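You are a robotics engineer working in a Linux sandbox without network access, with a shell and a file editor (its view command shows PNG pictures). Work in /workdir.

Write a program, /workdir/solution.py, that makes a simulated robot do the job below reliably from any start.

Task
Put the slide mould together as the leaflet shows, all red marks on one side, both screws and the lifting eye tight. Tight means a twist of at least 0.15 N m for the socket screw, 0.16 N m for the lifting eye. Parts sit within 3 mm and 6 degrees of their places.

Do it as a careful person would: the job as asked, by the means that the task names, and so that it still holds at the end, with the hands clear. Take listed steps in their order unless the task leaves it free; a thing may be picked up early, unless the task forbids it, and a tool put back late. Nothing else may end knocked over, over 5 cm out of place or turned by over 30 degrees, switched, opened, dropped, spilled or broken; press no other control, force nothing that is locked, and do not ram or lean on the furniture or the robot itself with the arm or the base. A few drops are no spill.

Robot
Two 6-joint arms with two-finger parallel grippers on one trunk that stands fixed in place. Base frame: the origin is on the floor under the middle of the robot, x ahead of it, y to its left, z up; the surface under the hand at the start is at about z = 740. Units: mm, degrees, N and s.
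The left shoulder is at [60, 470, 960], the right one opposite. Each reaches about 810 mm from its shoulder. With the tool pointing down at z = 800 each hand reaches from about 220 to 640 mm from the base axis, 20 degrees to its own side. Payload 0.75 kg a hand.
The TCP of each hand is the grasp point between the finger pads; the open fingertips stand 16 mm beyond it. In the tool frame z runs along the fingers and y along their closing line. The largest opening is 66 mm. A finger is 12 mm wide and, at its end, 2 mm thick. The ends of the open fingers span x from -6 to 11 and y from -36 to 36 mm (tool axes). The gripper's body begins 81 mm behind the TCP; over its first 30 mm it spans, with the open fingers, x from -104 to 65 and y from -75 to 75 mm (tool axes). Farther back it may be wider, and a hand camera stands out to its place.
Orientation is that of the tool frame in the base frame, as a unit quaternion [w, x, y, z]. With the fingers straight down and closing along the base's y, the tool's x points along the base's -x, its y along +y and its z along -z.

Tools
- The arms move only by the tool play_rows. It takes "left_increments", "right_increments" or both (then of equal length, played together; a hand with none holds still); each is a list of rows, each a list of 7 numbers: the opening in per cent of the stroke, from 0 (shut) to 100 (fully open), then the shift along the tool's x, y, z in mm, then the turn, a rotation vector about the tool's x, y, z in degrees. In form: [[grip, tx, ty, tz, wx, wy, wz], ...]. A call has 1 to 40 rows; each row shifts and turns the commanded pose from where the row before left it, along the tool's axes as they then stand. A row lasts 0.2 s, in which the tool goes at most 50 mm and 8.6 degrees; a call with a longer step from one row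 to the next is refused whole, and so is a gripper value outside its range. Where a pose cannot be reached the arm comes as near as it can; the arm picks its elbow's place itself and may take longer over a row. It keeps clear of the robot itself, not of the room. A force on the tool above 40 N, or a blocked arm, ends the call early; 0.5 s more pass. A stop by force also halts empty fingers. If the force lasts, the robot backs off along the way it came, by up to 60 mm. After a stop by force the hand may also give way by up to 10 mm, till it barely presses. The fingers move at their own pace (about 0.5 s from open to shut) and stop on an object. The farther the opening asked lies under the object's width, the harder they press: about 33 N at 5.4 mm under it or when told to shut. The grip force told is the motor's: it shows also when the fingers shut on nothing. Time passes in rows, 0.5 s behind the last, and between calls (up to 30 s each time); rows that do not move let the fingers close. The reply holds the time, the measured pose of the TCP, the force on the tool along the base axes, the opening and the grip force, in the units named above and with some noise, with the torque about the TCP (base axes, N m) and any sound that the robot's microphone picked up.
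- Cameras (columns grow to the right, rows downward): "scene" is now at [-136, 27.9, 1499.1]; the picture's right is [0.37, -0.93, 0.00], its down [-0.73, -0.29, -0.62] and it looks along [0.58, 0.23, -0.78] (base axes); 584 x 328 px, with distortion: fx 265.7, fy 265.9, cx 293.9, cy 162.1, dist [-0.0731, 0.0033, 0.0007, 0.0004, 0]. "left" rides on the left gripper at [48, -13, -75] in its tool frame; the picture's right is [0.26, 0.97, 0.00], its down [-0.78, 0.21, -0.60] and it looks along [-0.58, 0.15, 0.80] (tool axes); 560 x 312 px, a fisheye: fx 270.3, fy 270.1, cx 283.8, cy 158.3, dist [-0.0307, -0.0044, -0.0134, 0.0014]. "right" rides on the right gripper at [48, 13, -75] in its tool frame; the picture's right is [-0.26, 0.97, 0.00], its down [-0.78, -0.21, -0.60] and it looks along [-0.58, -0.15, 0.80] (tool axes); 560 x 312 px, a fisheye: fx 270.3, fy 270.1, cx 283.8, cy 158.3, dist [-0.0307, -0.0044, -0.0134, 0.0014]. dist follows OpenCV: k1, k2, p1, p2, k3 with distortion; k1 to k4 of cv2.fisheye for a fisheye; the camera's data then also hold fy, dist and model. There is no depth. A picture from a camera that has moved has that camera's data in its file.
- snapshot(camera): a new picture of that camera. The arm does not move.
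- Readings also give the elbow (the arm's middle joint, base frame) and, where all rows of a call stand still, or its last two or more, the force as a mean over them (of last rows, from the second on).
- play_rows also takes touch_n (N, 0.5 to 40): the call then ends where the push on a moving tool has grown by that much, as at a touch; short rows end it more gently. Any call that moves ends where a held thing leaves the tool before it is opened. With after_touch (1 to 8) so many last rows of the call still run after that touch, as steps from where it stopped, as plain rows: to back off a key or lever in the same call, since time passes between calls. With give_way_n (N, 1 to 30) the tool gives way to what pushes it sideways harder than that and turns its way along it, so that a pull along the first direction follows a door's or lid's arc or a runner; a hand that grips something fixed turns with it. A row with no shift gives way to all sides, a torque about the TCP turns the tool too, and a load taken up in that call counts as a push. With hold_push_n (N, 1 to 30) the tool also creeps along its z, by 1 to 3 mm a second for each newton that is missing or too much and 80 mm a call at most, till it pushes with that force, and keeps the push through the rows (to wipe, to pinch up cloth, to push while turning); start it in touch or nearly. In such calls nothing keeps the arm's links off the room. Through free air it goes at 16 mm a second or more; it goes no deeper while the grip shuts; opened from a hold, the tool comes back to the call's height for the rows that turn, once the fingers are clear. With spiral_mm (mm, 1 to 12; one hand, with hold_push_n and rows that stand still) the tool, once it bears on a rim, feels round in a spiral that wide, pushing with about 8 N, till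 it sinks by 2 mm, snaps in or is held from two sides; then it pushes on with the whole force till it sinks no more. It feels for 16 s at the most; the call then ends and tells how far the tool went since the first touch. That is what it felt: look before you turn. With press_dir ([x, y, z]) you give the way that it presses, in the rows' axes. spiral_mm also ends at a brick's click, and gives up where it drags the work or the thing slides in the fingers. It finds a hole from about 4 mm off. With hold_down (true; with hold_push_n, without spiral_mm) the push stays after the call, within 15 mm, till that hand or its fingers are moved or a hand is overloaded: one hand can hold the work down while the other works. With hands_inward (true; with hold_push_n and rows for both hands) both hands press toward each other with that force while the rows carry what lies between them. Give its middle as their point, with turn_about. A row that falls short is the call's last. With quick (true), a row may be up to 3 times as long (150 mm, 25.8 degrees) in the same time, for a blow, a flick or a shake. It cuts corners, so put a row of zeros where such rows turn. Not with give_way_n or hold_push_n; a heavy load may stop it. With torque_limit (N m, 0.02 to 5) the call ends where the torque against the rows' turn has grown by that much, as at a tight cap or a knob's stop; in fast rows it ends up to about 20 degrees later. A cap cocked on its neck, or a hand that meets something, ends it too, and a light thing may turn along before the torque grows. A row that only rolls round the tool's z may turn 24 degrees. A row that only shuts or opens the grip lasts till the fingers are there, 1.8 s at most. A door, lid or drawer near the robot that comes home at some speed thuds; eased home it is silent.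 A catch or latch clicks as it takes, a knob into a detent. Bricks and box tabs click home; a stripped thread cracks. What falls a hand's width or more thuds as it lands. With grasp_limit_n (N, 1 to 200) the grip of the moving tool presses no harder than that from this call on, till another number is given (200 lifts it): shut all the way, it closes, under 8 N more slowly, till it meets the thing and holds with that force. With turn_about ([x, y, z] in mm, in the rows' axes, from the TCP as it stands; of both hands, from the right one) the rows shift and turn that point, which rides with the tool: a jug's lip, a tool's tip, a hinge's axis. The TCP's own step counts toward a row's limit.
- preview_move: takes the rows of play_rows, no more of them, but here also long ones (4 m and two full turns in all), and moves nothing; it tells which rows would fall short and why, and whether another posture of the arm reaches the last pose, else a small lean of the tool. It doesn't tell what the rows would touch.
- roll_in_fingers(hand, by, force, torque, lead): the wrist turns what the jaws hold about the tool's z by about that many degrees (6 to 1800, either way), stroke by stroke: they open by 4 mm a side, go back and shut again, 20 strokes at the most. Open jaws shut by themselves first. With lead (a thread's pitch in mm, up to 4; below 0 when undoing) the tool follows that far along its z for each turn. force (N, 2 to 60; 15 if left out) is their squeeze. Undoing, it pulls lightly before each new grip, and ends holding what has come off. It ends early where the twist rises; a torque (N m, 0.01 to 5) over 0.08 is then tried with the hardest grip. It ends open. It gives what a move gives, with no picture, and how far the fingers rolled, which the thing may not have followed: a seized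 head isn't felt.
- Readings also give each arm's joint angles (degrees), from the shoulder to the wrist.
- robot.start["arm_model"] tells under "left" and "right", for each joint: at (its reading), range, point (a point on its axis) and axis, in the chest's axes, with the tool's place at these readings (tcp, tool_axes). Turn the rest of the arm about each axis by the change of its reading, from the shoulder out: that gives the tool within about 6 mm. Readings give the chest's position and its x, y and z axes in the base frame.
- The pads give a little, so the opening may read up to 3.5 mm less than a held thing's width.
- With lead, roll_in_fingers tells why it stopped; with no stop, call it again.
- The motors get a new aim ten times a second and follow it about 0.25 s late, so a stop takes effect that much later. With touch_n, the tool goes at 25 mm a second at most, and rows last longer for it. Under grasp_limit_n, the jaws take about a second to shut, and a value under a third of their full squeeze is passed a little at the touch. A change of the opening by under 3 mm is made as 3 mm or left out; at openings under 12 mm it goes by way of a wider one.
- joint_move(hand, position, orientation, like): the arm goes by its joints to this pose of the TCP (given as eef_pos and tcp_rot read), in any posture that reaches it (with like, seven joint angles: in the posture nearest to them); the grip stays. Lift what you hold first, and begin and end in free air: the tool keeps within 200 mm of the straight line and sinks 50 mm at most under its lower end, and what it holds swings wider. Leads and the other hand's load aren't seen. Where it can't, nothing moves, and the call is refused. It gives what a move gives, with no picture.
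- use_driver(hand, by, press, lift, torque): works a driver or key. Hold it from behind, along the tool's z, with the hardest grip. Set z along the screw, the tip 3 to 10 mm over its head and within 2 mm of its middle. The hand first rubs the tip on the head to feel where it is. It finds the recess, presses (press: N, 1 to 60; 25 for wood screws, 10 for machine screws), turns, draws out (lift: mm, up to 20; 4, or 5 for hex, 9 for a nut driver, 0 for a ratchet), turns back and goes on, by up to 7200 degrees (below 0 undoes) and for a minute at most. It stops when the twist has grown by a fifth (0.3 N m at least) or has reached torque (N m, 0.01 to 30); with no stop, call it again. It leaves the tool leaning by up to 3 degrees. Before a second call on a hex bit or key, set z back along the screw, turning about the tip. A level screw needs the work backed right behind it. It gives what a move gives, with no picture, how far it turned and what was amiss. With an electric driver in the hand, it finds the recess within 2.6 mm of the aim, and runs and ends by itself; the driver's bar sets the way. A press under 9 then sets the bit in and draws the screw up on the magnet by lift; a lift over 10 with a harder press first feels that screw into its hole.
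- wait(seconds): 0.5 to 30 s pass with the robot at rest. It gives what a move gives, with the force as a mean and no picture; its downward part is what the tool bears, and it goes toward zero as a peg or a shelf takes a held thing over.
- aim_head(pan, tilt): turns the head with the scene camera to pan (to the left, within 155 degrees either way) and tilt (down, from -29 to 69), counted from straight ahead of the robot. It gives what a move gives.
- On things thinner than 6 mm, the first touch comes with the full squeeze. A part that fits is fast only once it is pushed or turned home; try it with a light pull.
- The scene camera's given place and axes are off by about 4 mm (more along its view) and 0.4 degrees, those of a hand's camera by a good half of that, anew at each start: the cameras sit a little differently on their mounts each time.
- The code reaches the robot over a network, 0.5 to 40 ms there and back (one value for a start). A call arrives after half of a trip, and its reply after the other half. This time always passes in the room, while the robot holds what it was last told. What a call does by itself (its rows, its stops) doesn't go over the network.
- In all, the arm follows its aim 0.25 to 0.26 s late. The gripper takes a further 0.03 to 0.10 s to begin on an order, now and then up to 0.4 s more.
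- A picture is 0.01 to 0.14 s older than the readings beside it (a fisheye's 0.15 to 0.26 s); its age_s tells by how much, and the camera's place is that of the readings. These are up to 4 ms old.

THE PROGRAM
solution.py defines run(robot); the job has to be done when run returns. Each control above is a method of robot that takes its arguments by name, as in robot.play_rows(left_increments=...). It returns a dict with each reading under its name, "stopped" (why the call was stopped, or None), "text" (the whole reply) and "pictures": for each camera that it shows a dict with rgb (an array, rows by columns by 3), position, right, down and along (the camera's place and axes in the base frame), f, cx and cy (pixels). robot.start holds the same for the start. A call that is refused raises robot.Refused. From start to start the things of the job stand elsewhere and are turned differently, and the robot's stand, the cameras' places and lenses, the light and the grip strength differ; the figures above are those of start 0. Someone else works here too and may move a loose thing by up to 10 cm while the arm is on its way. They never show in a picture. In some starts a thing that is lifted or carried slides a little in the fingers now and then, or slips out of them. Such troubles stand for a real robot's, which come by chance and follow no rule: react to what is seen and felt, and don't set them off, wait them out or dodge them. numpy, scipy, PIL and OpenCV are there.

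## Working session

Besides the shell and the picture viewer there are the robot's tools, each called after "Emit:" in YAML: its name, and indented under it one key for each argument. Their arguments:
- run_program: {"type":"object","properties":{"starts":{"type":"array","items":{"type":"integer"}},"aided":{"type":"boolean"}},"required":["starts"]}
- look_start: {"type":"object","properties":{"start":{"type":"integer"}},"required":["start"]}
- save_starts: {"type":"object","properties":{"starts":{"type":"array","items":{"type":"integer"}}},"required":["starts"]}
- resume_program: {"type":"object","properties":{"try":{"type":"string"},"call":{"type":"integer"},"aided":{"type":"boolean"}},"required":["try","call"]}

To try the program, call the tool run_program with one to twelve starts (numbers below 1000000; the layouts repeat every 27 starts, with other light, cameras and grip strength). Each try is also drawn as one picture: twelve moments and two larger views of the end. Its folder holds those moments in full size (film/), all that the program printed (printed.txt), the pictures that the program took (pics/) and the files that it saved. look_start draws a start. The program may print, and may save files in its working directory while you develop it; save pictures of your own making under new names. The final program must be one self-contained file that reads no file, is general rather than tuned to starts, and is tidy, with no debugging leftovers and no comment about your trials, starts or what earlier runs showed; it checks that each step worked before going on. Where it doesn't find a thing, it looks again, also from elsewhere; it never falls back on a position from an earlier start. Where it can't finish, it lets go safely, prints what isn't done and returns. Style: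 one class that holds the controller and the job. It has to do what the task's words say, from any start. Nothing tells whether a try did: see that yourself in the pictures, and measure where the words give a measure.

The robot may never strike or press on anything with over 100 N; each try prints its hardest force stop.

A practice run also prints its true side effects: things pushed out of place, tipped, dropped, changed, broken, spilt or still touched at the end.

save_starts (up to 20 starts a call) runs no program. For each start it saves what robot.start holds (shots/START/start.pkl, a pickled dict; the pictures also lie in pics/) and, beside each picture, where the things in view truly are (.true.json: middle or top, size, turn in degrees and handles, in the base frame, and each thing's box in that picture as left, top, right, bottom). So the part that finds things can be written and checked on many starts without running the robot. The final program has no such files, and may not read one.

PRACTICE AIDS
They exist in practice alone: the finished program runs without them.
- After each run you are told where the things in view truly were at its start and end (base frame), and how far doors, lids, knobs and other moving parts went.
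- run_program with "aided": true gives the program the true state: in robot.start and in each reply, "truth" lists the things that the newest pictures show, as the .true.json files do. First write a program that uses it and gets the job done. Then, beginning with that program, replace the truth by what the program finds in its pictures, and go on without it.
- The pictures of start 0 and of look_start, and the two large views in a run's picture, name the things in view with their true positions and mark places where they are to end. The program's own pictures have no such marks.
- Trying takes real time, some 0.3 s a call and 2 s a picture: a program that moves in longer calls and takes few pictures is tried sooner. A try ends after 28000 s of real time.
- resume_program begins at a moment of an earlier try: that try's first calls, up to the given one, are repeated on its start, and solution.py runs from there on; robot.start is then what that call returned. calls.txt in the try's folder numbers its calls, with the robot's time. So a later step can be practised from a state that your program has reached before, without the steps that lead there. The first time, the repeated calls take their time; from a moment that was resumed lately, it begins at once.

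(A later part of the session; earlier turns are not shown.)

```bash
cd /workdir; sed -n 1290,1623p src/f_job.py
```

```text
            error, across = (self.tool(arm) - pose)[:3, 3], unit(pose[:3, 1] * (1, 1, 0))
            return (error @ across * across + error * Z).clip(-3, 3)

        arm.opening = strokes.opening + 6
        self.travel(arm, raised(next_stroke()[0], 40))
        if not self.track(self.look(arm), self.base, widely=False):
            self.keep_up_with(self.look(arm), arm, self.base)
            raise RuntimeError('the base has been moved')
        shift = (carry(self.base.pose, seat.place[:3, 3]) - foot) * (1, 1, 0)
        self.line(arm, next_stroke()[0], 6, free=False)
        full, stop, proofs, misses = 360 * seat.thread / PITCH, None, 0, 0
        for _ in range(int(2 * full / (10 * len(strokes.poses))) + 8):
            poses = next_stroke()
            aims = [raised(pose, -sag) for pose in poses]
            self.grip(arm, strokes.opening)
            self.glide(arm, way_back(arm, self.tool(arm), aims), free=False)
            width = self.grip(arm, 0)
            start, errors, forced = self.joints(arm), [drawn_from(poses[0])], 0.0
            if not -4 < width - strokes.width < 4:
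                misses, shift = misses + 1, shift - Z
                if misses > 3 or eye:
                    raise RuntimeError(f'the fingers lost the {part.name} while turning it')
            elif stop and eye or part.turned > strokes.loose * full:
                forced, least = self.feel_along(arm, joint_path(arm, aims[1:]), strokes)
                if forced <= -5:
                    shift[2] = max(-2, shift[2] - 0.6)
                elif not eye and least > 11.3 and part.turned > full + 300:
                    shift[2] = min(2, shift[2] + 0.6)
            else:
                stop = self.glide(arm, joint_path(arm, aims[1:]), free=False, **({'torque_limit': 0.3} if eye else {}))
            angle = sweep_of(arm, start, self.joints(arm))
            part.turned += angle
            facing = heading(self.tool(arm)[:3, 1]) + 3.5 * max(0, self.reading(arm, 'opening') - width) * eye
            part.place = seat.place @ flat(0, 0, -min(seat.thread, part.turned / 360 * PITCH), facing - 90 - yaw_of(self.base.pose))
            self.settle(self.base, self.base.pose)
            error = np.mean(errors + [drawn_from(poses[-1])] * (angle > 10 * len(poses) - 15), 0)
            shift, sag = shift + 0.7 * error * (1, 1, 0), np.clip(sag + 0.6 * error[2], -4, 4)
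            if sag > 3 and not eye:
                shift[2], sag = min(2, shift[2] + 0.7), 1.0
            self.note_stroke(arm, part, part.turned, angle, width, stop, poses, forced, error, shift, sag)  #D
            proofs += forced >= strokes.forced
            if proofs == strokes.proofs:
                break
        self.grip(arm, strokes.opening)
        self.rise(arm, 45)
        return proofs == strokes.proofs

    def poise(self, part, points, height, shift=(0, 0, 0)):
        """Brings the tips of the shut fingers over the best of some points of a part, the earlier the better.

        The part may stand that much higher, and be shifted. Gives the arm, and its pose with the tips just at the point."""
        tools = np.array([pose @ new_grasp((0, 0, 0), 0, lean, 0, 0, depth=0).pose
                          for point in points for lean in (0, -15, 15, -30, 30) for pose in spins_of(frame(point))])
        room, offers = self.room(part), []
        for arm in self.arms:
            turns = np.array([np.linalg.norm(step_between(self.tool(arm), tool)[3:]) for tool in tools])
            costs = np.max([tool_costs(arm, room, frame(step + 2 * Z) @ tools, finger_points(0), 30) for step in (0, shift)], 0)
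            costs += turns / 60 + 8 * (1 + tools[:, 2, 2]) + 2 * arm.parked + np.arange(len(tools)) // 120
            offers.append((costs.min(), arm, tools[costs.argmin()]))
        cost, arm, tool = min(offers, key=lambda offer: offer[0])
        if not np.isfinite(cost):
            return None, None
        arm.opening = 0
        self.travel(arm, raised(tool, height + 25))
        self.line(arm, raised(tool, height + 10), 5)
        return arm, tool

    def ease_off(self, arm):
        """Lifts the tips of the shut fingers off what they press on."""
        tool = self.tool(arm)
        self.line(arm, raised(tool, 10), 4, free=False)
        self.line(arm, raised(tool, 45), 10)
        arm.opening = 40

    def press(self, part):
        """Pushes a part down into its seat, a plate at its highest corner. Gives how far over that it is felt to be then."""
        home = self.base.pose @ part.seat.place
        heights = (carry(part.pose, part.kind.pads) - carry(home, part.kind.pads))[:, 2]
        height = heights.max()
        arm, tool = self.poise(part, carry(home, part.kind.pads[np.argsort(-heights)[:2]]), max(0, height))
        if arm:
            self.line(arm, raised(tool, -12), 3, free=False)
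            self.log('  pressed', (self.tool(arm) - tool)[:3, 3], self.reading(arm, 'ft_force'))  #D
            height = (self.tool(arm) - tool)[2, 3]
            self.ease_off(arm)
        return height

    def slide(self, part, shift, height=0):
        """Draws a part along under the fingertips; it may stand that much higher than noted. Tells whether there was room."""
        middle = middle_of(part)
        points = np.vstack([middle, carry(part.pose, part.kind.marks[0][0][2][:30])])
        points[:, 2] = heights_of([part], self.wall)[cells_of(points)]
        points[0, 2] = max(points[0, 2], middle[2])
        points = sorted(points[points[:, 2] > TABLE], key=lambda point: np.linalg.norm((point - middle)[:2]))
        arm, tool = self.poise(part, points, height, shift)
        if arm:
            self.close_in(arm, raised(tool, height + 4), 1)
            start, lag = self.tool(arm), self.joints(arm) - arm.aim
            aims = joint_path(arm, straight(start, shifted(start, shift + 2.5 * unit(shift)), 4)) - arm.zeros - lag
            self.play(arm, [arm.aim] * int(10 + height / 2) + list(aims), 2, hold_push_n=6 + 12 * part.kind.mass, press_dir=self.down(arm))
            self.log('  slid', shift, (self.tool(arm) - tool)[:3, 3], self.reading(arm, 'ft_force'))  #D
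            self.adopt(part, Record(on=part.on, pose=shifted(part.pose, (self.tool(arm) - tool)[:3, 3] * (1, 1, 0))))
            self.ease_off(arm)
        return bool(arm)

    def drag(self, part, height=0):
        """Draws a part that cannot be gripped or made out where it lies toward open table. It then has to be found anew."""
        room, rim, middle = self.room(part), carry(part.pose, part.kind.rim), middle_of(part)

        def remoteness(shift):
            barred = np.mean([room.near[cells_of(rim + share * shift)] > rim[:, 2] + 2 for share in (0.3, 0.65, 1)])
            return 300 * barred + np.linalg.norm(middle + shift - TABLE_MIDDLE) / 3 - min(40, room.free[cells_of(rim + shift)].mean())

        try:
            shifts = sorted((turn(Z * angle) @ X * length for angle in range(0, 360, 15) for length in (30, 55)), key=remoteness)
            any(self.slide(part, shift, height) for shift in shifts[:8])
        finally:
            self.uproot(part)
            part.homes = []

    def finish(self, part):
        """Sees to it that a part in its seat is home there and tight; else it is stuck, and has to be put in anew."""
        def height():
            if not self.inspect(part):
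                self.uproot(part)
                raise RuntimeError(f'the {part.name} is not in its place')
            ends = part.kind.points if part.kind.large else [(0, 0, 0)]
            return (carry(part.place, ends) - carry(seat.place, ends))[:, 2].max() - 0.7 * part.kind.large

        seat, felt, part.felt = part.seat, part.felt, False
        gap = 0.0 if felt and seat.thread else height()
        for _ in range(3 if part.name == 'washer' else 0):
            astray = (part.pose - self.base.pose @ seat.place)[:3, 3]
            if 3.5 < np.linalg.norm(astray) < 30 and abs(astray[2]) < 3 and self.slide(part, -astray * (1, 1, 0)):
                gap = height()
        off = step_between(seat.place, part.place)
        if seat.thread:
            tight = gap < 4 and self.tighten(part)
            gap = 0.0 if tight and part.turned / 360 * PITCH > 0.8 * seat.thread else height() + seat.thread
            part.done = tight and gap < 2
            part.stuck = gap > 2 and (part.turned < 360 or not tight)
        else:
            askew = np.hypot(*off[:2]) > 4.5 if part.name == 'washer' else abs(off[1]) + 1.54 * abs(off[5]) > 4
            if part.name in ('washer', 'core') and askew:
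                gap = np.inf
            elif part.name.endswith('plug'):
                gap, _ = self.press(part), height()
            elif part.name != 'washer':
                for _ in range(3 if part.name.endswith('plate') else 1):
                    gap = min(self.press(part), height()) if gap > 2 else gap
            part.done = gap < 2.5 or part.name == 'washer' and not askew
            part.stuck = not part.done
        if part.done and part.name != 'washer':
            part.place = seat.place @ flat(0, 0, -seat.thread, yaw_of(part.place) * seat.spins)
            self.settle(self.base, self.base.pose)
        self.note_done(part, gap)  #D

    # ------------------------------------------------------------ the whole job

    def hop(self, part):
        """Takes a part one hop toward its goal; tells whether it is seen to be home there."""
        seat, route = part.goal, next((arm.route for arm in self.arms if arm.part is part), None)
        if not route:
            for thing in [self.base] + [home.on for home in part.homes] + [part.on, part]:
                if thing and thing.pose is None:
                    self.find(thing)
            if part.stuck and len(part.tried) % 3 == 2:
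                part.tried.append(None)
                part.stuck = False
            if part.seat is not seat or part.stuck:
                if part.kind.mass > 0.5:
                    self.survey()
                if len(part.tried) in (5, 10) and part.on is None and not part.kind.large:
                    part.tried.append(None)
                    self.drag(part)
                    return False
                route = self.plan(part, seat)
                for washer in self.washers_under(seat) if route.seat and part.seat is not seat else []:
                    self.recheck(washer)
                if not self.take(part, route):
                    return False
        if route and route.seat:
            self.put_in(route.arm, route.seat, route.end)
        elif route:
            self.set_down(route.arm, route.end)
        if part.seat is seat:
            self.finish(part)
        return part.done

    def put_aside(self, arm):
        """Puts the held part on the table, where there is room and strength for that."""
        kind, room = arm.part.kind, self.room()
        if headroom(room.near, self.tool(arm) @ arm.hold, kind.points) < 15:
            self.rise(arm, 20)
        tool, out = self.tool(arm), distance_from(arm.root[:3, 3])
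        least = out(tool[None, :3, 3])[0] - 30 if strain(arm, tool, arm.load) > LIFTABLE + 0.3 else 0
        inward = [distance_from(arm.root[:3, 3], least=380)] if kind.mass > 0.5 else []
        stations = table_stations(kind, room, kind.rests, [distance_from(tool[:3, 3]), *inward])
        if carry(arm.route.start, kind.points)[:, 2].min() < TABLE + 2 and kind.large:
            stations.append(new_station([arm.route.start], cost=4))
        offers = []
        for station in (station for station in stations if out(station.poses[:1, :3, 3])[0] > least):
            costs = grasp_costs(arm, room, station.poses, arm.grasp, None, True)
            offers += zip(costs + station.cost + toil(strain(arm, station.poses @ arm.grasp.held, arm.load)), station.poses)
        cost, pose = min(offers, key=lambda offer: offer[0], default=(np.inf, None))
        if np.isfinite(cost):
            self.set_down(arm, pose)

    def recover(self):
        """After a mishap, empties the hands if that can be done well, and lifts them clear."""
        for arm in self.arms:
            if arm.part:
                arm.load = load_of(arm.part.kind, arm.hold)
                self.check_grip(arm)
                self.put_aside(arm)
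            elif not arm.parked:
                tool = self.tool(arm)
                if clearance(arm, self.room(), tool[None], bulk(arm))[0] < 45:
                    self.grip(arm, max(arm.opening, min(STROKE, self.reading(arm, 'opening') + 6)))
                    self.rise(arm, 50, clear_way(tool))
                arm.opening = STROKE

    def persist(self, step, *details):
        """Repeats a step, with a recovery after each mishap, till it tells that it is done."""
        trouble = None
        for count in range(TRIES):
            if count > 2 and self.now['time_s'] > PATIENCE:
                break
            try:
                if trouble:
                    self.recover()
                trouble = None
                if step(*details):
                    return
            except Exception as error:
                trouble = error
                self.report(f'Mishap: {error}.')
                self.log('TROUBLE', trouble)  #D
        raise RuntimeError(trouble or 'a part could not be put in its place')

    def assemble(self, name, seat):
        """Brings the nearest part of that name into its seat, by as many hops and tries as it takes."""
        def remoteness(part):
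            return min(np.linalg.norm((part.pose - arm.root)[:2, 3]) for arm in self.arms) if part.pose is not None else 999

        part = min((thing for thing in self.things if thing.name == name and not thing.done), key=remoteness)
        part.goal = seat
        if part.pose is not None:
            self.persist(self.memorise)
        self.persist(self.hop, part)
        self.report(f'The {name} is in its place{" and tight" if seat.thread else ""}.')

    def recheck(self, part):
        """Sees that a loose part is still home, and else brings it back."""
        part.done = False
        self.persist(self.hop, part)

    def fetch_early(self, part):
        """Moves a part to a free place if it lies on another, or if the grown mould would bar the way to it.

        Tells whether all is well."""
        if part.pose is None and part.last is None:
            return True
        if part.pose is None:
            self.find(part)
        kind, left = part.kind, self.arms[0].root[:3, 3]
        top = new_body(SHAPES['top plate'], self.base.pose @ dict(STEPS)['top plate'].place)
        rooms = self.room(part), self.room(part, [top])
        places = table_stations(kind, rooms[1], kind.rests[:1], [distance_from(left, least=430)])
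        places = [pose for place in places if place.cost < 2 for pose in place.poses]
        if not places:
            return True
        stations = [new_station(spins_of(part.pose) if kind.round else [part.pose]), new_station(places)]
        now, later = (min(best_routes(kind, self.arms, room, stations), key=lambda route: route.cost, default=None)
                      for room in rooms)
        if not now or later and later.cost < now.cost + 12 and not part.on:
            return True
        self.note_route(part, now)  #D
        if self.take(part, now):
            self.set_down(now.arm, now.end)
        return False

    def get_ready(self):
        self.call('aim_head', pan=5, tilt=55)
        self.survey()
        self.calibrate_arms()
        self.survey()
        leftmost = max(carry(thing.pose, thing.kind.points)[:, 1].max() for thing in self.standing())
        self.area = (*TABLE_AREA[:3], leftmost - 20)
        key = self.guesses(self.scene, self.thing('key rest'), (TABLE_AREA[0], 420, *self.area[2:]), 5)[0]
        if key.score > 0.55 and key.colour > 0.28:
            self.settle(self.thing('key rest'), key.pose)
        found = [self.locate(thing) for thing in self.things[:8] if thing.pose is None]
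        self.chart()
        if all(found):
            self.offside |= cv2.dilate(self.clutter.astype(np.uint8), disc(8)) > 0
        self.ready, self.before = True, Record(view=self.scene, poses=[thing.pose for thing in self.things])
        self.note_world()  #D
        for name in ('bush', 'eye'):
            self.persist(self.fetch_early, self.thing(name))

    def leave_off(self):
        """Lets go of whatever is held, and takes both hands clear."""
        for attempt in range(4):
            try:
                for arm in self.arms:
                    if arm.part and attempt:
                        self.lay_down(arm)
                self.recover()
                if not any(arm.part for arm in self.arms):
                    for arm in self.arms:
                        self.park(arm)
                    return
            except Exception as trouble:
                self.report(f'While taking the hands clear: {trouble}.')

    def run(self):
        steps = list(STEPS)
        try:
            self.get_ready()
            while steps:
                self.assemble(*steps[0])
                steps.pop(0)
            steps = [step for step in STEPS if step[0] == 'bush']
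            self.recheck(self.thing('bush'))
            self.report('The mould is put together.')
        except Exception as trouble:
            self.log('TROUBLE', trouble)  #D
            self.report(f'Stopped: {trouble}. Not done: {", ".join(name for name, _ in steps)}.')
        self.leave_off()


def run(robot):
    MouldJob(robot).run()
```

```bash
cd /workdir; sed -n 900,1290p src/f_job.py
```

```text
            if any(route.cost < RISKY for route in routes):
                break
        if not routes:
            if not part.seat and not (part.on and part.name in ('pin', 'screw') and part.pose[2, 2] > 0.9):
                self.drag(part)
            raise RuntimeError(f'there is no way to take the {part.name} to its place')

        def drawback(route):
            blind = part.unsure and 55 < slant_of(kind, route.arm, inverse(route.grasp.held)) < 125
            return route.cost + 12 * part.tried.count((route.arm.name, route.number)) + blind * (60 if route.seat else 12)

        route = min(routes, key=drawback)
        self.note_route(part, route)  #D
        return route

    def come_down(self, arm, part, grasp, tool):
        """Lowers the open fingers round a part, and does it again if they come to rest too far off."""
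        for again in range(3):
            if again:
                self.line(arm, shifted(self.tool(arm), 14 * clear_way(tool)), 5, free=False)
            if grasp.resting:
                self.close_in(arm, raised(tool, 5), 0.7)
                self.sink(arm, tool[2, 3] - 2.5)
            else:
                self.line(arm, tool, 6)
            if grasp.resting and (self.tool(arm) - tool)[2, 3] < -1 and part.name != 'washer':
                self.sink(arm, tool[2, 3] - 7)
            error = (self.tool(arm) - tool)[:3, 3]
            self.log('  at grasp', error)  #D
            level = part.kind.large or (error[2] < 5.5 if grasp.resting else -1.8 < error[2] < 2.2)
            if level and abs(error @ unit(tool[:3, 0] * (1, 1, 0))) < 2.5:
                break
        if error[2] > (5.5 if grasp.resting else 3.5) + min(3, len(part.tried) - 1 + 2 * (part.name == 'eye')):
            raise RuntimeError(f'the fingers did not get down to the {part.name}')
        if grasp.resting and part.name != 'washer':
            self.sync(arm)
            self.sink(arm, self.tool(arm)[2, 3] - 2)

    def take(self, part, route):
        """Picks a part up. Gives False if it has been moved, so that the plan no longer holds."""
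        arm, grasp = route.arm, route.grasp
        spin, planned = inverse(part.pose) @ route.start, route.start @ grasp.pose
        top = carry(route.start, part.kind.points)[:, 2].max()
        clear = max(25, top - carry(planned, TIPS)[:, 2].min() + 9)
        arm.opening = grasp.width + 5 if part.seat and part.seat.tight else grasp.opening
        backs = [(90, 0, -95), (60, 0, -130), (0, 0, -100)] if part.kind.large else [(0, 0, -HOVER), (30, 0, -HOVER - 20)]
        offers = [moved(planned, (*back, 0, 0, 0)) for back in backs] + [raised(planned, HOVER + 25), raised(planned, 150)]
        offers += viewpoints(arm, middle_of(part), 220 if part.kind.large else 150, (0, 20, -20, 40), (0, 80, -80))
        offers = [offer for offer in offers if angle_between(carry(offer, arm.mount[:3, 3]) - middle_of(part), Z) < 58]
        part.tried.append((arm.name, route.number))
        before, view = part.pose, self.look_at([arm], lambda arm: offers, [part])
        close = self.keep_up_with(view, arm, part.on or part)
        if part.on and not (close and self.sight(view, part)) and not self.inspect(part):
            self.uproot(part)
            raise RuntimeError(f'the {part.name} is not where it was')
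        if part.kind.round and abs(before[2, 2]) > 0.9:
            spin = flat(0, 0, 0, yaw_of(inverse(part.pose) @ route.start))
        tool = part.pose @ spin @ grasp.pose
        if np.linalg.norm(tool[:3, 3] - planned[:3, 3]) > 12 or np.linalg.norm(step_between(planned, tool)[3:]) > 10:
            part.tried.clear()
            return False
        if np.linalg.norm((self.tool(arm) - tool)[:2, 3]) > 12 or np.linalg.norm(step_between(self.tool(arm), tool)[3:]) > 12:
            self.travel(arm, shifted(tool, clear_way(tool) * max(clear, min(70, 0.8 * (self.tool(arm) - tool)[2, 3]))))
        self.line(arm, shifted(tool, clear_way(tool) * clear), 10)
        view = self.look(arm)
        seen = self.track(view, part.on or part, widely=False) and (not part.on or self.sight(view, part))
        if not seen and close and len(part.tried) < 2:
            return False
        self.seize(part, route, part.pose @ spin)
        part.tried.clear()
        return True

    def seize(self, part, route, pose):
        """Shuts the fingers on the part under them, lifts it, and sees how it hangs."""
        arm, grasp = route.arm, route.grasp
        self.come_down(arm, part, grasp, pose @ grasp.pose)
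        width = self.pinch(arm) if grasp.resting and part.name == 'washer' else self.grip(arm, 0)
        self.log('  shut', width, 'of', grasp.width)  #D
        if not (-2.5 if part.name == 'insert' else -4) < width - grasp.width < 2.5:
            self.grip(arm, grasp.opening)
            raise RuntimeError(f'the fingers did not close on the {part.name} as they should')
        meant = raised(pose @ grasp.pose, (self.tool(arm) - pose @ grasp.pose)[2, 3] * grasp.resting)
        offset = carry(inverse(self.tool(arm)) @ meant, grasp.middle) - grasp.middle
        arm.hold = arm.gripped = frame(offset * (1, 0, 1)) @ inverse(grasp.held)
        arm.part, arm.route, arm.grasp, arm.bumped = part, route, grasp, False
        height, carrier, on_table = lift_from(part.seat), part.on, part.on is None and not propped(part, part.pose)
        self.uproot(part)
        part.stuck, part.felt, part.turned = False, False, 0.0
        arm.load = load_of(part.kind, arm.hold)
        if part.kind.mass > 0.5 and on_table:
            self.draw_in(arm)
        foot = self.tool(arm)
        self.rise(arm, height)
        self.check_grip(arm)
        view = self.look(arm)
        seen = self.weigh_up(view, arm)
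        on_edge = part.name == 'washer' and grasp.resting and abs(arm.hold[0, 3] - PAD) > 6 and len(part.tried) < 3
        wrong = seen and self.wrong_way_up(view, arm)
        if wrong or on_edge or part.kind.large and not (seen and self.hangs_well(arm, width)):
            arm.load = None
            self.line(arm, foot, 4, free=False)
            self.grip(arm, grasp.opening)
            if not wrong:
                self.miss(arm)
            arm.part, part.homes = None, []
            self.adopt(part, Record(on=carrier, pose=flipped(part.kind, pose)))
            raise RuntimeError(f'the {part.name} lies the other way up')

    def hangs_well(self, arm, width):
        """Tells whether a large part hangs as it was gripped, and has not prised the fingers open. Less will do after some tries."""
        tilt, prised = angle_between((arm.grasp.held @ arm.hold)[:3, 2], Z), self.reading(arm, 'opening') - width
        self.log('  hangs', tilt, prised)  #D
        return tilt < 7 and prised < 1 if len(arm.part.tried) < 4 else tilt < 13

    def draw_in(self, arm):
        """Slides a gripped part over the table to where the shoulder can lift it."""
        tool = self.tool(arm)
        shift = best_slide(arm, self.room(), tool)
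        self.log('  strain', strain(arm, tool, arm.load), 'slide', shift)  #D
        if shift.any():
            load, arm.load = arm.load, None
            try:
                self.line(arm, shifted(tool, shift), 6, free=False)
            finally:
                arm.load = load if arm.part else None
            self.log('  slid', (self.tool(arm) - tool)[:3, 3], strain(arm, self.tool(arm), load))  #D

    def check_grip(self, arm):
        if self.reading(arm, 'opening') < 0.4 * arm.grasp.width:
            self.miss(arm)

    def let_go(self, arm, pose, seat=None):
        """Opens the fingers on a part that has come to rest at a pose, and rises clear of it."""
        part, grasp = arm.part, arm.grasp
        top = carry(pose, part.kind.points)[:, 2].max() - carry(self.tool(arm), TIPS)[:, 2].min()
        arm.part = arm.load = None
        if seat:
            self.lodge(part, Record(on=self.base, place=inverse(self.base.pose) @ pose, seat=seat))
        else:
            self.settle(part, pose)
        self.grip(arm, grasp.width + 4 if seat and seat.tight else grasp.opening)
        self.rise(arm, max(45, top + 15))

    def set_down(self, arm, pose):
        """Puts the held part on the table."""
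        tool = raised(pose @ inverse(arm.hold), arm.grasp.short)
        self.travel(arm, raised(tool, 30))
        self.check_grip(arm)
        self.line(arm, raised(tool, 12), 8)
        arm.load = None
        tall = carry(tool, TIPS)[:, 2].min() > TABLE + 12 and not arm.part.kind.large
        for depth in (-3, -7, -11, -15) if tall else [0.5 if arm.grasp.short else -1.5]:
            self.line(arm, raised(tool, depth), 4, free=False)
            if (self.tool(arm) - tool)[2, 3] > depth + 2:
                break
        shift = (self.tool(arm) @ arm.hold - pose)[:3, 3]
        self.log('  set down', shift)  #D
        self.let_go(arm, shifted(pose, shift * (1, 1, 0)))

    def lay_down(self, arm):
        """Lowers the held part till it rests on whatever is under it, and lets go."""
        tool, arm.load = self.tool(arm), None
        height = headroom(self.room().near, tool @ arm.hold, arm.part.kind.points)
        self.line(arm, raised(tool, -height - 3), 5, free=False, touch_n=8)
        self.let_go(arm, self.tool(arm) @ arm.hold)

    def line_up(self, arm, seat, place):
        """Brings the held part just over its seat, by sight. Gives the pose that it is to come to."""
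        part = arm.part
        above = raised(self.base.pose @ place @ inverse(arm.hold), seat.entry + 18)
        ahead, aside = unit(above[:3, 0] * (1, 1, 0)), unit(above[:3, 1] * (1, 1, 0))
        steps = [100 * ahead, 110 * aside, -110 * aside, 70 * ahead + 70 * aside, 70 * ahead - 70 * aside]
        offers = [shifted(above, step + 12 * Z) for step in steps]
        if not part.name.endswith('plate'):
            offers = [above, raised(above, 15), raised(above, 35), shifted(above, 40 * ahead + 30 * Z)]
        if part.kind.mass > 0.5:
            lowest = solve(arm, raised(above, 12))[0][1] + 0.3
            if strain(arm, above, arm.load) > LIFTABLE - 0.5:
                lowest = max(lowest, self.joints(arm)[1] + arm.zeros[1] + 0.3)
            offers = [raised(offer, height) for height in (0, 25, 50, 75) for offer in offers + [shifted(above, -110 * ahead)]]
            offers = [offer for offer in offers if solve(arm, within_reach(arm, offer))[0][1] < lowest
                      or strain(arm, np.array([offer, above]), arm.load).max() < LIFTABLE - 0.2]
        before, sights = self.base.pose, [self.base] + self.riders(self.base)
        if part.name in ('washer', 'screw'):
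            offers = [shifted(offer, -back * ahead) for offer in offers[:2] for back in (11, 25, 40)] + offers
            sights = [new_body(SHAPES['screw hole'], self.base.pose @ frame((*place[:2, 3], 65)))]
        view = self.look_at([arm], lambda arm: offers, sights)
        self.check_grip(arm)
        self.weigh_up(view, arm)
        close = self.keep_up_with(view, arm, self.base)
        goal = self.base.pose @ place
        if not close or np.linalg.norm((self.base.pose - before)[:2, 3]) > 15:
            if not np.isfinite(grasp_costs(arm, self.room(), goal[None], arm.grasp, seat, True)[0]):
                raise RuntimeError('the base has been moved')
            self.travel(arm, raised(goal @ inverse(arm.hold), seat.entry + 30))
            view = self.look(arm)
            self.track(view, self.base, widely=False)
            goal = self.base.pose @ place
        if part.name in ('washer', 'screw'):
            return self.centred(view, goal, TABLE + (63 if part.name == 'washer' else 63.8))
        if np.linalg.norm((self.tool(arm) @ arm.hold - goal)[:2, 3]) > 12:
            self.line(arm, raised(goal @ inverse(arm.hold), seat.entry + 30), 12)
            self.line(arm, raised(goal @ inverse(arm.hold), seat.entry + 14), 8)
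            self.weigh_up(self.look(arm), arm)
        return goal

    def centred(self, view, goal, level):
        """A pose over a screw hole, moved to where a picture shows the dark opening that plate and washer leave."""
        rim = frame((*goal[:2, 3], level))
        found = fit(view, [new_body(SHAPES['screw hole'], rim)], rim, (1.5, 1.5, 0, 0, 0, 0), 1.5)
        self.log('  centred', found.score, found.seen, (found.pose - rim)[:2, 3])  #D
        self.note_hole(view, found)  #D
        return shifted(goal, (found.pose - rim)[:3, 3]) if found.score > 0.4 and found.seen[0] >= 9 else goal

    def close_in(self, arm, tool, within):
        """Comes down to a pose in free air, and again with a corrected aim till it is within so many mm sideways.

        Every joint takes a run-up, so that its friction acts the same way each time."""
        end, top = joint_path(arm, [tool, raised(tool, 9)])
        way = np.where(end < top, -1, 1) * np.maximum(np.abs(end - top), RUN_UP)
        self.line(arm, pose_at(arm, end - way), 8)
        end, light = end - arm.zeros, not arm.load or strain(arm, tool, arm.load) < LIFTABLE - 0.3
        aim = end - lag_at(arm, end, way)
        for again in range(4 if light else 1):
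            if light:
                self.steer(arm, end - way - lag_at(arm, end, -way))
            self.steer(arm, aim)
            self.log('  closing in', (self.tool(arm) - tool)[:3, 3])  #D
            if np.linalg.norm((self.tool(arm) - tool)[:3, 3] * (1, 1, 0.3)) < within + 0.1 * again:
                break
            aim = aim + (end - self.joints(arm)).clip(-1, 1) * (0.7 if again else 1)

    def bear_down(self, arm, tool):
        """Goes down to a pose at which a heavy part rests, so that the arm no longer carries it."""
        load, arm.load = arm.load, None
        try:
            self.line(arm, raised(tool, -2.5), 3, free=False)
        finally:
            arm.load = load if arm.part else None

    def rock_in(self, arm, goal, tool):
        """Lowers the core, and shifts it about till both of its tabs drop into their notches. Tells whether they did."""
        self.bear_down(arm, tool)
        for shift in ROCKING:
            gap = (self.tool(arm) - tool)[2, 3]
            self.log('  lowered to', 0, (self.tool(arm) - tool)[:3, 3], self.reading(arm, 'ft_force'))  #D
            if gap < 2.2:
                break
            aside = shifted(tool, goal[:3, :3] @ shift)
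            self.sync(arm)
            self.line(arm, raised(aside, gap + 1), 2.5, free=False)
            self.bear_down(arm, aside)
        return (self.tool(arm) - tool)[2, 3] < 2.2

    def lower(self, arm, seat, goal, astray, searching):
        """Lowers the held part into its seat; tells whether it got there.

        A screw first catches its washer if that lies astray. searching: it feels for the way at the rim."""
        part, tool, last = arm.part, goal @ inverse(arm.hold), max(seat.short, arm.grasp.short)
        if solve(arm, tool)[1] < 1:
            raise RuntimeError(f'the {part.name} cannot be put in as it now hangs')
        if not seat.entry:
            self.close_in(arm, raised(tool, last + 0.8), 0.4)
            self.grip(arm, arm.grasp.width + 0.8)
            return True
        dragging = np.linalg.norm(astray) > 1.7
        self.close_in(arm, shifted(tool, astray * (0.85 if dragging else 0.4) + (seat.entry + 3) * Z), 1.0 if part.kind.large else 0.5)
        self.log('  over seat', step_between(goal, self.tool(arm) @ arm.hold))  #D
        arm.bumped, lag = True, self.joints(arm) - arm.aim
        if part.name == 'core':
            return self.rock_in(arm, goal, tool)
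        if dragging:
            self.sink(arm, tool[2, 3] + seat.entry - 3.5, lag)
            self.log('  caught', astray, (self.tool(arm) - tool)[:3, 3])  #D
            self.line(arm, shifted(tool, -0.6 * unit(astray) + (seat.entry - 3) * Z), 2, free=False)
            self.log('  dragged', (self.tool(arm) - tool)[:3, 3])  #D
            lag = None
        plug, screw, width = part.name.endswith('plug'), part.name == 'screw', self.reading(arm, 'opening')
        for stage, depth in enumerate([*np.arange(seat.entry - 7, last + 2, -10), last]):
            at_rim = (self.tool(arm) - tool)[2, 3] > seat.entry - 2
            if not depth and part.kind.large:
                self.bear_down(arm, tool)
            elif lag is None:
                self.line(arm, raised(tool, depth or -2.5), 3, free=False)
            else:
                self.sink(arm, tool[2, 3] + min(depth or -2, seat.entry - 6) - 2.5 * plug, lag)
            self.log('  lowered to', depth, (self.tool(arm) - tool)[:3, 3], self.reading(arm, 'ft_force'))  #D
            limit = min(depth + min(2.7 if screw and not stage else 3.5, 0.4 * seat.entry), seat.entry - 2.2) - plug
            height = (self.tool(arm) - tool)[2, 3]
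            at_rim |= screw and stage > 0 and height > seat.entry - 11
            if height > limit and (searching or not at_rim):
                self.seek(arm, 8)
                lag = None
            gap = (self.tool(arm) - tool)[:3, 3]
            self.log('  then', gap)  #D
            if screw and height > seat.entry - 11 and self.reading(arm, 'opening') < width - 1:
                return False
            if gap[2] > limit or np.hypot(*gap[:2]) > 6:
                if plug:
                    return gap[2] < 7.4 and self.stands(arm, goal, 7.4)
                return part.name.endswith('plate') and gap[2] < seat.entry - 9
            if gap[2] < last + 1:
                break
            tool = shifted(tool, gap * (1, 1, 0))
        return part.name != 'eye' or self.stands(arm, goal, 3)

    def stands(self, arm, goal, height):
        """Looks whether the held part is upright in its hole, below a height over its goal, and has not given way in the fingers."""
        seen = self.weigh_up(self.look(arm), arm)
        pose = self.tool(arm) @ arm.hold
        gap, eye = (pose - goal)[:3, 3], arm.part.name == 'eye'
        self.log('  stands', seen, gap, angle_between(pose[:3, 2], Z))  #D
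        return (seen or eye) and angle_between(pose[:3, 2], Z) < (7 if eye else 3) and np.hypot(*gap[:2]) < 5 and gap[2] < height

    def washers_under(self, seat):
        return [thing for thing in self.things
                if thing.name == 'washer' and thing.goal and seat.thread and (thing.goal.place == seat.place)[:2].all()]

    def straying(self, washer, look):
        """How far a washer lies from its hole. A screw's tip can draw it back from nearby."""
        seen = not look or self.inspect(washer)
        astray = (washer.pose - self.base.pose @ washer.goal.place)[:3, 3] * (1, 1, 0)
        if not seen or np.linalg.norm(astray) > 9:
            washer.done = False
            raise RuntimeError('the washer has been pushed aside')
        return astray

    def put_in(self, arm, seat, pose):
        """Puts the held part into a seat on the base. The eye gets its first turn there, so that it stands."""
        part, place = arm.part, seat.place @ flat(0, 0, 0, yaw_of(inverse(self.base.pose) @ pose) * seat.spins)
        part.homes.append(Record(on=self.base, place=place, seat=seat))
        for count, peck in enumerate([None] * 3 if part.kind.large else PECKS + [None] * 2):
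            astray = sum((self.straying(washer, count > 0) for washer in self.washers_under(seat)), np.zeros(3))
            if seat.spins and solve(arm, self.base.pose @ place @ inverse(arm.hold))[1] < 6:
                places = spins_of(place)
                tools = self.base.pose @ places @ inverse(arm.hold)
                place = places[tool_costs(arm, self.room(), tools, arm.grasp.snug, lift_from(seat), seat.tight).argmin()]
            goal = self.line_up(arm, seat, place)
            aside = turn(Z * heading(self.tool(arm)[:3, 0])) @ (*(peck or (0, 0)), 0)
            if self.lower(arm, seat, shifted(goal, aside), astray, searching=peck is None):
                break
            self.rise(arm, max(15, seat.entry + 18 - (self.tool(arm) @ arm.hold - goal)[2, 3]))
        else:
            raise RuntimeError(f'the {part.name} does not go in')
        if seat.thread and part.name == 'eye':
            start = self.tool(arm)
            foot = (goal[:3, 3] + carry(start, arm.hold[:3, 3])) / 2
            self.glide(arm, first_stroke(arm, self.room(), raised(start, -2), foot), free=False)
            part.turned = -turn_of(self.tool(arm) @ inverse(start))[2] % 360
            self.log('  first stroke', part.turned, (self.tool(arm) @ arm.hold - goal)[:3, 3])  #D
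            goal = goal @ flat(0, 0, 0, -part.turned)
        part.felt = True
        self.let_go(arm, goal, seat)

    # ------------------------------------------------------------ tightening, pressing and checking

    def feel_along(self, arm, path, strokes):
        """Turns what the fingers hold step by step, till it stays behind and so forces them apart.

        Gives how far it did that (far below zero if they slid off it), and the least opening."""
        least = self.reading(arm, 'opening')
        for aim in self.ahead_of_lag(arm, path)[0]:
            self.steer(arm, aim)
            opening = self.reading(arm, 'opening')
            least = max(min(least, opening), strokes.narrowest)
            self.note_feel(arm)  #D
            if not -5 < opening - least < strokes.forced or arm.aim is not aim:
                break
        return opening - least, least

    def tighten(self, part):
        """Turns a screw or the eye, which stands in its thread, stroke by stroke. Tells whether it got tight.

        It is tight when its flats force the jaws apart, which takes well over the twist that is asked for."""
        seat, room, eye = part.seat, self.room(part), part.name == 'eye'
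        foot = carry(self.base.pose, seat.place[:3, 3])
        plans = [plan for plan in (strokes_at(arm, room, foot, eye) for arm in self.arms) if plan]
        if not plans:
            raise RuntimeError(f'there is no room to turn the {part.name}')
        strokes = min(plans, key=lambda plan: plan.cost)
        arm, facing, shift, sag = strokes.arm, heading(part.pose[:3, 1]), np.zeros(3), 0.0
        self.log('STROKES', arm.name, strokes.cost, len(strokes.poses))  #D

        def next_stroke():
            poses = [shifted(pose, shift + Z * max(0, strokes.fall - part.turned / 360 * PITCH)) for pose in strokes.poses]
            askew = [abs((heading(pose[:3, 1]) - facing + 90) % 180 - 90) * eye for pose in poses[:max(1, len(poses) - 2)]]
            return poses[next((index for index, angle in enumerate(askew) if angle < 5.5), int(np.argmin(askew))):]

        def drawn_from(pose):
            """How far the shut fingers are from a pose, along their closing line and in height."""
            error, across = (self.tool(arm) - pose)[:3, 3], unit(pose[:3, 1] * (1, 1, 0))
```

```bash
cd /workdir; cat runs/054_start193/printed.txt | head -60; cat runs/054_start194/printed.txt; python3 /tmp/t6.py
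```

```text
  229 s  The insert is in its place.
  311 s  The size plug is in its place.
  393 s  The date plug is in its place.
  467 s  The pin is in its place.
  540 s  The pin is in its place.
  580 s  The pin is in its place.
  663 s  The pin is in its place.
  711 s  The cavity plate is in its place.
  766 s  The core is in its place.
  814 s  The top plate is in its place.
 1121 s  The eye is in its place and tight.
 1134 s  Mishap: there is no way to take the bush to its place.
 1197 s  Mishap: there is no way to take the bush to its place.
 1260 s  Mishap: there is no way to take the bush to its place.
 1324 s  Mishap: there is no way to take the bush to its place.
 1387 s  Mishap: there is no way to take the bush to its place.
 1450 s  Mishap: there is no way to take the bush to its place.
 1513 s  Mishap: there is no way to take the bush to its place.
 1576 s  Mishap: there is no way to take the bush to its place.
 1639 s  Mishap: there is no way to take the bush to its place.
 1702 s  Mishap: there is no way to take the bush to its place.
 1765 s  Mishap: there is no way to take the bush to its place.
 1828 s  Mishap: there is no way to take the bush to its place.
 1891 s  Mishap: there is no way to take the bush to its place.
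 1955 s  Mishap: there is no way to take the bush to its place.
 2019 s  Mishap: there is no way to take the bush to its place.
 2082 s  Mishap: there is no way to take the bush to its place.
 2146 s  Mishap: there is no way to take the bush to its place.
 2209 s  Mishap: there is no way to take the bush to its place.
 2273 s  Mishap: there is no way to take the bush to its place.
 2273 s  Stopped: there is no way to take the bush to its place. Not done: bush, washer, washer, screw, screw.
   65 s  Stopped: the right hand sees too little to find its bearings. Not done: insert, size plug, date plug, pin, pin, pin, pin, cavity plate, core, top plate, eye, bush, washer, washer, screw, screw.
tart138 0.42 0.14 [-0.2  -0.18 -0.16 -0.13  0.33  0.44] 000199611001111331000000000000000000
tart177 0.46 0.14 [-0.14 -0.13 -0.09 -0.07  0.34  0.49] 000019991100011123200000000000000000
tart166 0.48 0.17 [-0.12 -0.12 -0.08 -0.05  0.43  0.52] 000009994100011123210000000000000000
tart189 0.49 0.18 [-0.11 -0.1  -0.07 -0.04  0.45  0.54] 000009996110011123310000000000000000
tart175 0.58 0.18 [-0.02  0.    0.03  0.05  0.52  0.62] 000000069931110111232100000000000000
start87 0.58 0.16 [-0.01  0.    0.03  0.05  0.43  0.62] 000000059921000111132100000000000000
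tart169 0.64 0.15 [0.05 0.07 0.09 0.11 0.45 0.68] 000000001993110011112211000000000000
tart112 0.65 0.17 [0.07 0.08 0.1  0.12 0.53 0.7 ] 000000001995110011112321000000000000
tart152 0.65 0.16 [0.06 0.08 0.1  0.12 0.47 0.69] 000000001994110011112311000000000000
tart113 0.66 0.19 [0.06 0.08 0.09 0.11 0.62 0.71] 000000001994110001112421000000000000
tart146 0.65 0.16 [0.07 0.08 0.1  0.11 0.45 0.69] 000000001994110011112311000000000000
tart182 0.65 0.17 [0.06 0.08 0.1  0.12 0.54 0.69] 000000001995111011112311000000000000
start91 0.65 0.17 [0.04 0.09 0.1  0.12 0.56 0.69] 000000002995110011112321000000000000
tart164 0.67 0.16 [0.07 0.09 0.1  0.12 0.5  0.71] 000000001995110011112321000000000000
tart142 0.69 0.16 [0.11 0.12 0.13 0.15 0.52 0.73] 000000000199211001111221100000000000
tart162 0.72 0.20 [0.12 0.14 0.15 0.17 0.68 0.77] 000000000199511011111232100000000000
tart179 0.72 0.20 [0.13 0.15 0.16 0.18 0.69 0.77] 000000000199711000011242100000000000
tart194 0.39 0.64 [0.3  0.32 0.34 0.36 0.87 0.95] 000000000000019931100011133210000000
84
left tart193 0.45 0.29 [-0.18 -0.16 -0.05  0.01  0.47  0.52] 000081693211111466310000000000000000
left tart166 0.45 0.29 [-0.17 -0.13 -0.02  0.02  0.46  0.51] 000072498311111355310000000000000000
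left tart188 0.44 0.32 [-0.17 -0.15 -0.01  0.05  0.45  0.5 ] 000081378411111375200000000000000000
left tart145 0.67 0.37 [0.05 0.06 0.14 0.27 0.7  0.74] 000000003866311111126851000000000000
left tart152 0.66 0.37 [0.05 0.07 0.14 0.25 0.69 0.74] 000000001966411111125951000000000000
left tart162 0.66 0.35 [0.05 0.06 0.12 0.24 0.68 0.73] 000000001956331111124741000000000000
left tart123 0.70 0.37 [0.08 0.09 0.16 0.24 0.73 0.77] 000000000955721110012684100000000000
left tart113 0.69 0.39 [0.08 0.1  0.17 0.28 0.73 0.78] 000000000864621111113784100000000000
left tart103 0.70 0.37 [0.09 0.1  0.15 0.25 0.73 0.77] 000000000975521111113584100000000000
right tart170 0.41 0.40 [-0.12 -0.11 -0.06  0.32  0.43  0.47] 000009721221013993100000000000000000
right tart189 0.42 0.35 [-0.12 -0.11 -0.07  0.36  0.45  0.52] 000009620000013995100000000000100000
right tart193 0.43 0.37 [-0.1  -0.09 -0.03  0.1   0.44  0.49] 000002983221112595100000000000000000
right tart123 0.66 0.50 [0.12 0.13 0.19 0.62 0.7  0.74] 000000000195111110138952000000000000
right tart190 0.66 0.47 [0.12 0.13 0.18 0.56 0.7  0.75] 000000000195211211225962000000000000
right tart182 0.65 0.48 [0.13 0.14 0.19 0.4  0.69 0.75] 000000001196422221126841000000000001
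right start69 0.66 0.52 [0.13 0.15 0.21 0.6  0.7  0.75] 000000000176311111236962000000000000
right tart116 0.71 0.50 [0.15 0.17 0.21 0.66 0.74 0.79] 000000000029511111013795100000000000
right tart145 0.81 0.70 [0.29 0.31 0.35 0.8  0.89 0.94] 000000000000159311110013994100000000
```

```bash
cd /workdir; ls runs/054_start194/pics | head -5; cat > /tmp/t7.py <<'E'
import numpy as np,cv2,glob,sys
def cast(f):
    rgb=cv2.imread(f)[...,::-1].astype(np.float32)+8
    logs=np.log(cv2.GaussianBlur(rgb,(0,0),0.6));w=logs[...,0]-logs[...,2];r=logs[...,0]-logs[...,1];l=logs.mean(2)
    lit=(l>np.log(45))&(rgb.max(2)<255)
    n=lit&(np.abs(w-np.percentile(w[lit],15))<0.08)
    cw,cr=np.median(w[n]),np.median(r[n])
    w2,r2=w-cw,r-cr
    wood=(w2>.34)&(w2<1.05)&(r2<.75*w2)&(r2>.1*w2)
    return cw,cr,n.mean(),np.median(w2[wood]),np.median(r2[wood]),wood.mean()
for cam in ('scene','left','right'):
    rows=[];names=[]
    for d in sorted(glob.glob('runs/04*_*')+glob.glob('runs/05[0-4]_*')):
        F=sorted(glob.glob(d+'/pics/0*_%s.png'%cam))
        if len(F)>2 and '000_' in F[0]: rows.append(cast(F[0])+cast(F[2])[:2]);names.append(d)
    R=np.array(rows);print(cam,len(R))
    for q in (0,2,10,50,90,98,100): print(q,np.round(np.percentile(np.c_[R,R[:,6]-R[:,0],R[:,7]-R[:,1]],q,axis=0),2))
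E
python3 /tmp/t7.py
```

```text
000_left.json
000_left.png
000_right.json
000_right.png
000_scene.json
scene 125
0 [-0.21 -0.17  0.48  0.53  0.21  0.13 -0.21 -0.17 -0.02 -0.01]
2 [-0.09 -0.06  0.5   0.54  0.21  0.14 -0.09 -0.06 -0.01 -0.01]
10 [-0.04 -0.03  0.54  0.55  0.21  0.15 -0.03 -0.03 -0.01 -0.  ]
50 [ 0.04  0.    0.63  0.56  0.22  0.16  0.04  0.01 -0.   -0.  ]
90 [0.1  0.04 0.69 0.57 0.23 0.19 0.11 0.04 0.02 0.  ]
98 [0.15 0.06 0.71 0.58 0.23 0.2  0.14 0.06 0.02 0.  ]
100 [0.17 0.08 0.74 0.58 0.23 0.21 0.17 0.08 0.03 0.  ]
left 126
0 [-0.03 -0.05  0.17  0.46  0.18  0.29 -0.17 -0.09 -0.16 -0.06]
2 [-0.02 -0.03  0.22  0.46  0.18  0.3  -0.15 -0.07 -0.15 -0.05]
10 [ 0.01 -0.01  0.25  0.48  0.19  0.32 -0.11 -0.05 -0.14 -0.05]
50 [ 0.07  0.02  0.3   0.51  0.2   0.34 -0.03 -0.01 -0.1  -0.03]
90 [ 0.13  0.06  0.36  0.55  0.21  0.38  0.06  0.03 -0.05 -0.02]
98 [ 0.16  0.07  0.39  0.58  0.22  0.41  0.09  0.05 -0.03 -0.01]
100 [ 0.18  0.1   0.42  0.6   0.23  0.42  0.1   0.07 -0.01 -0.  ]
right 126
0 [-0.11 -0.08  0.34  0.41  0.18  0.04 -0.11 -0.08 -0.01 -0.01]
2 [-0.1  -0.07  0.37  0.47  0.18  0.16 -0.09 -0.07 -0.01 -0.01]
10 [-0.01 -0.02  0.4   0.49  0.19  0.2  -0.01 -0.02 -0.01 -0.  ]
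50 [ 0.05  0.02  0.47  0.5   0.19  0.26  0.05  0.02 -0.   -0.  ]
90 [0.14 0.06 0.57 0.52 0.2  0.3  0.14 0.06 0.01 0.  ]
98 [0.23 0.12 0.62 0.53 0.2  0.32 0.23 0.12 0.01 0.01]
100 [0.32 0.19 0.74 0.53 0.24 0.33 0.31 0.19 0.02 0.01]
```

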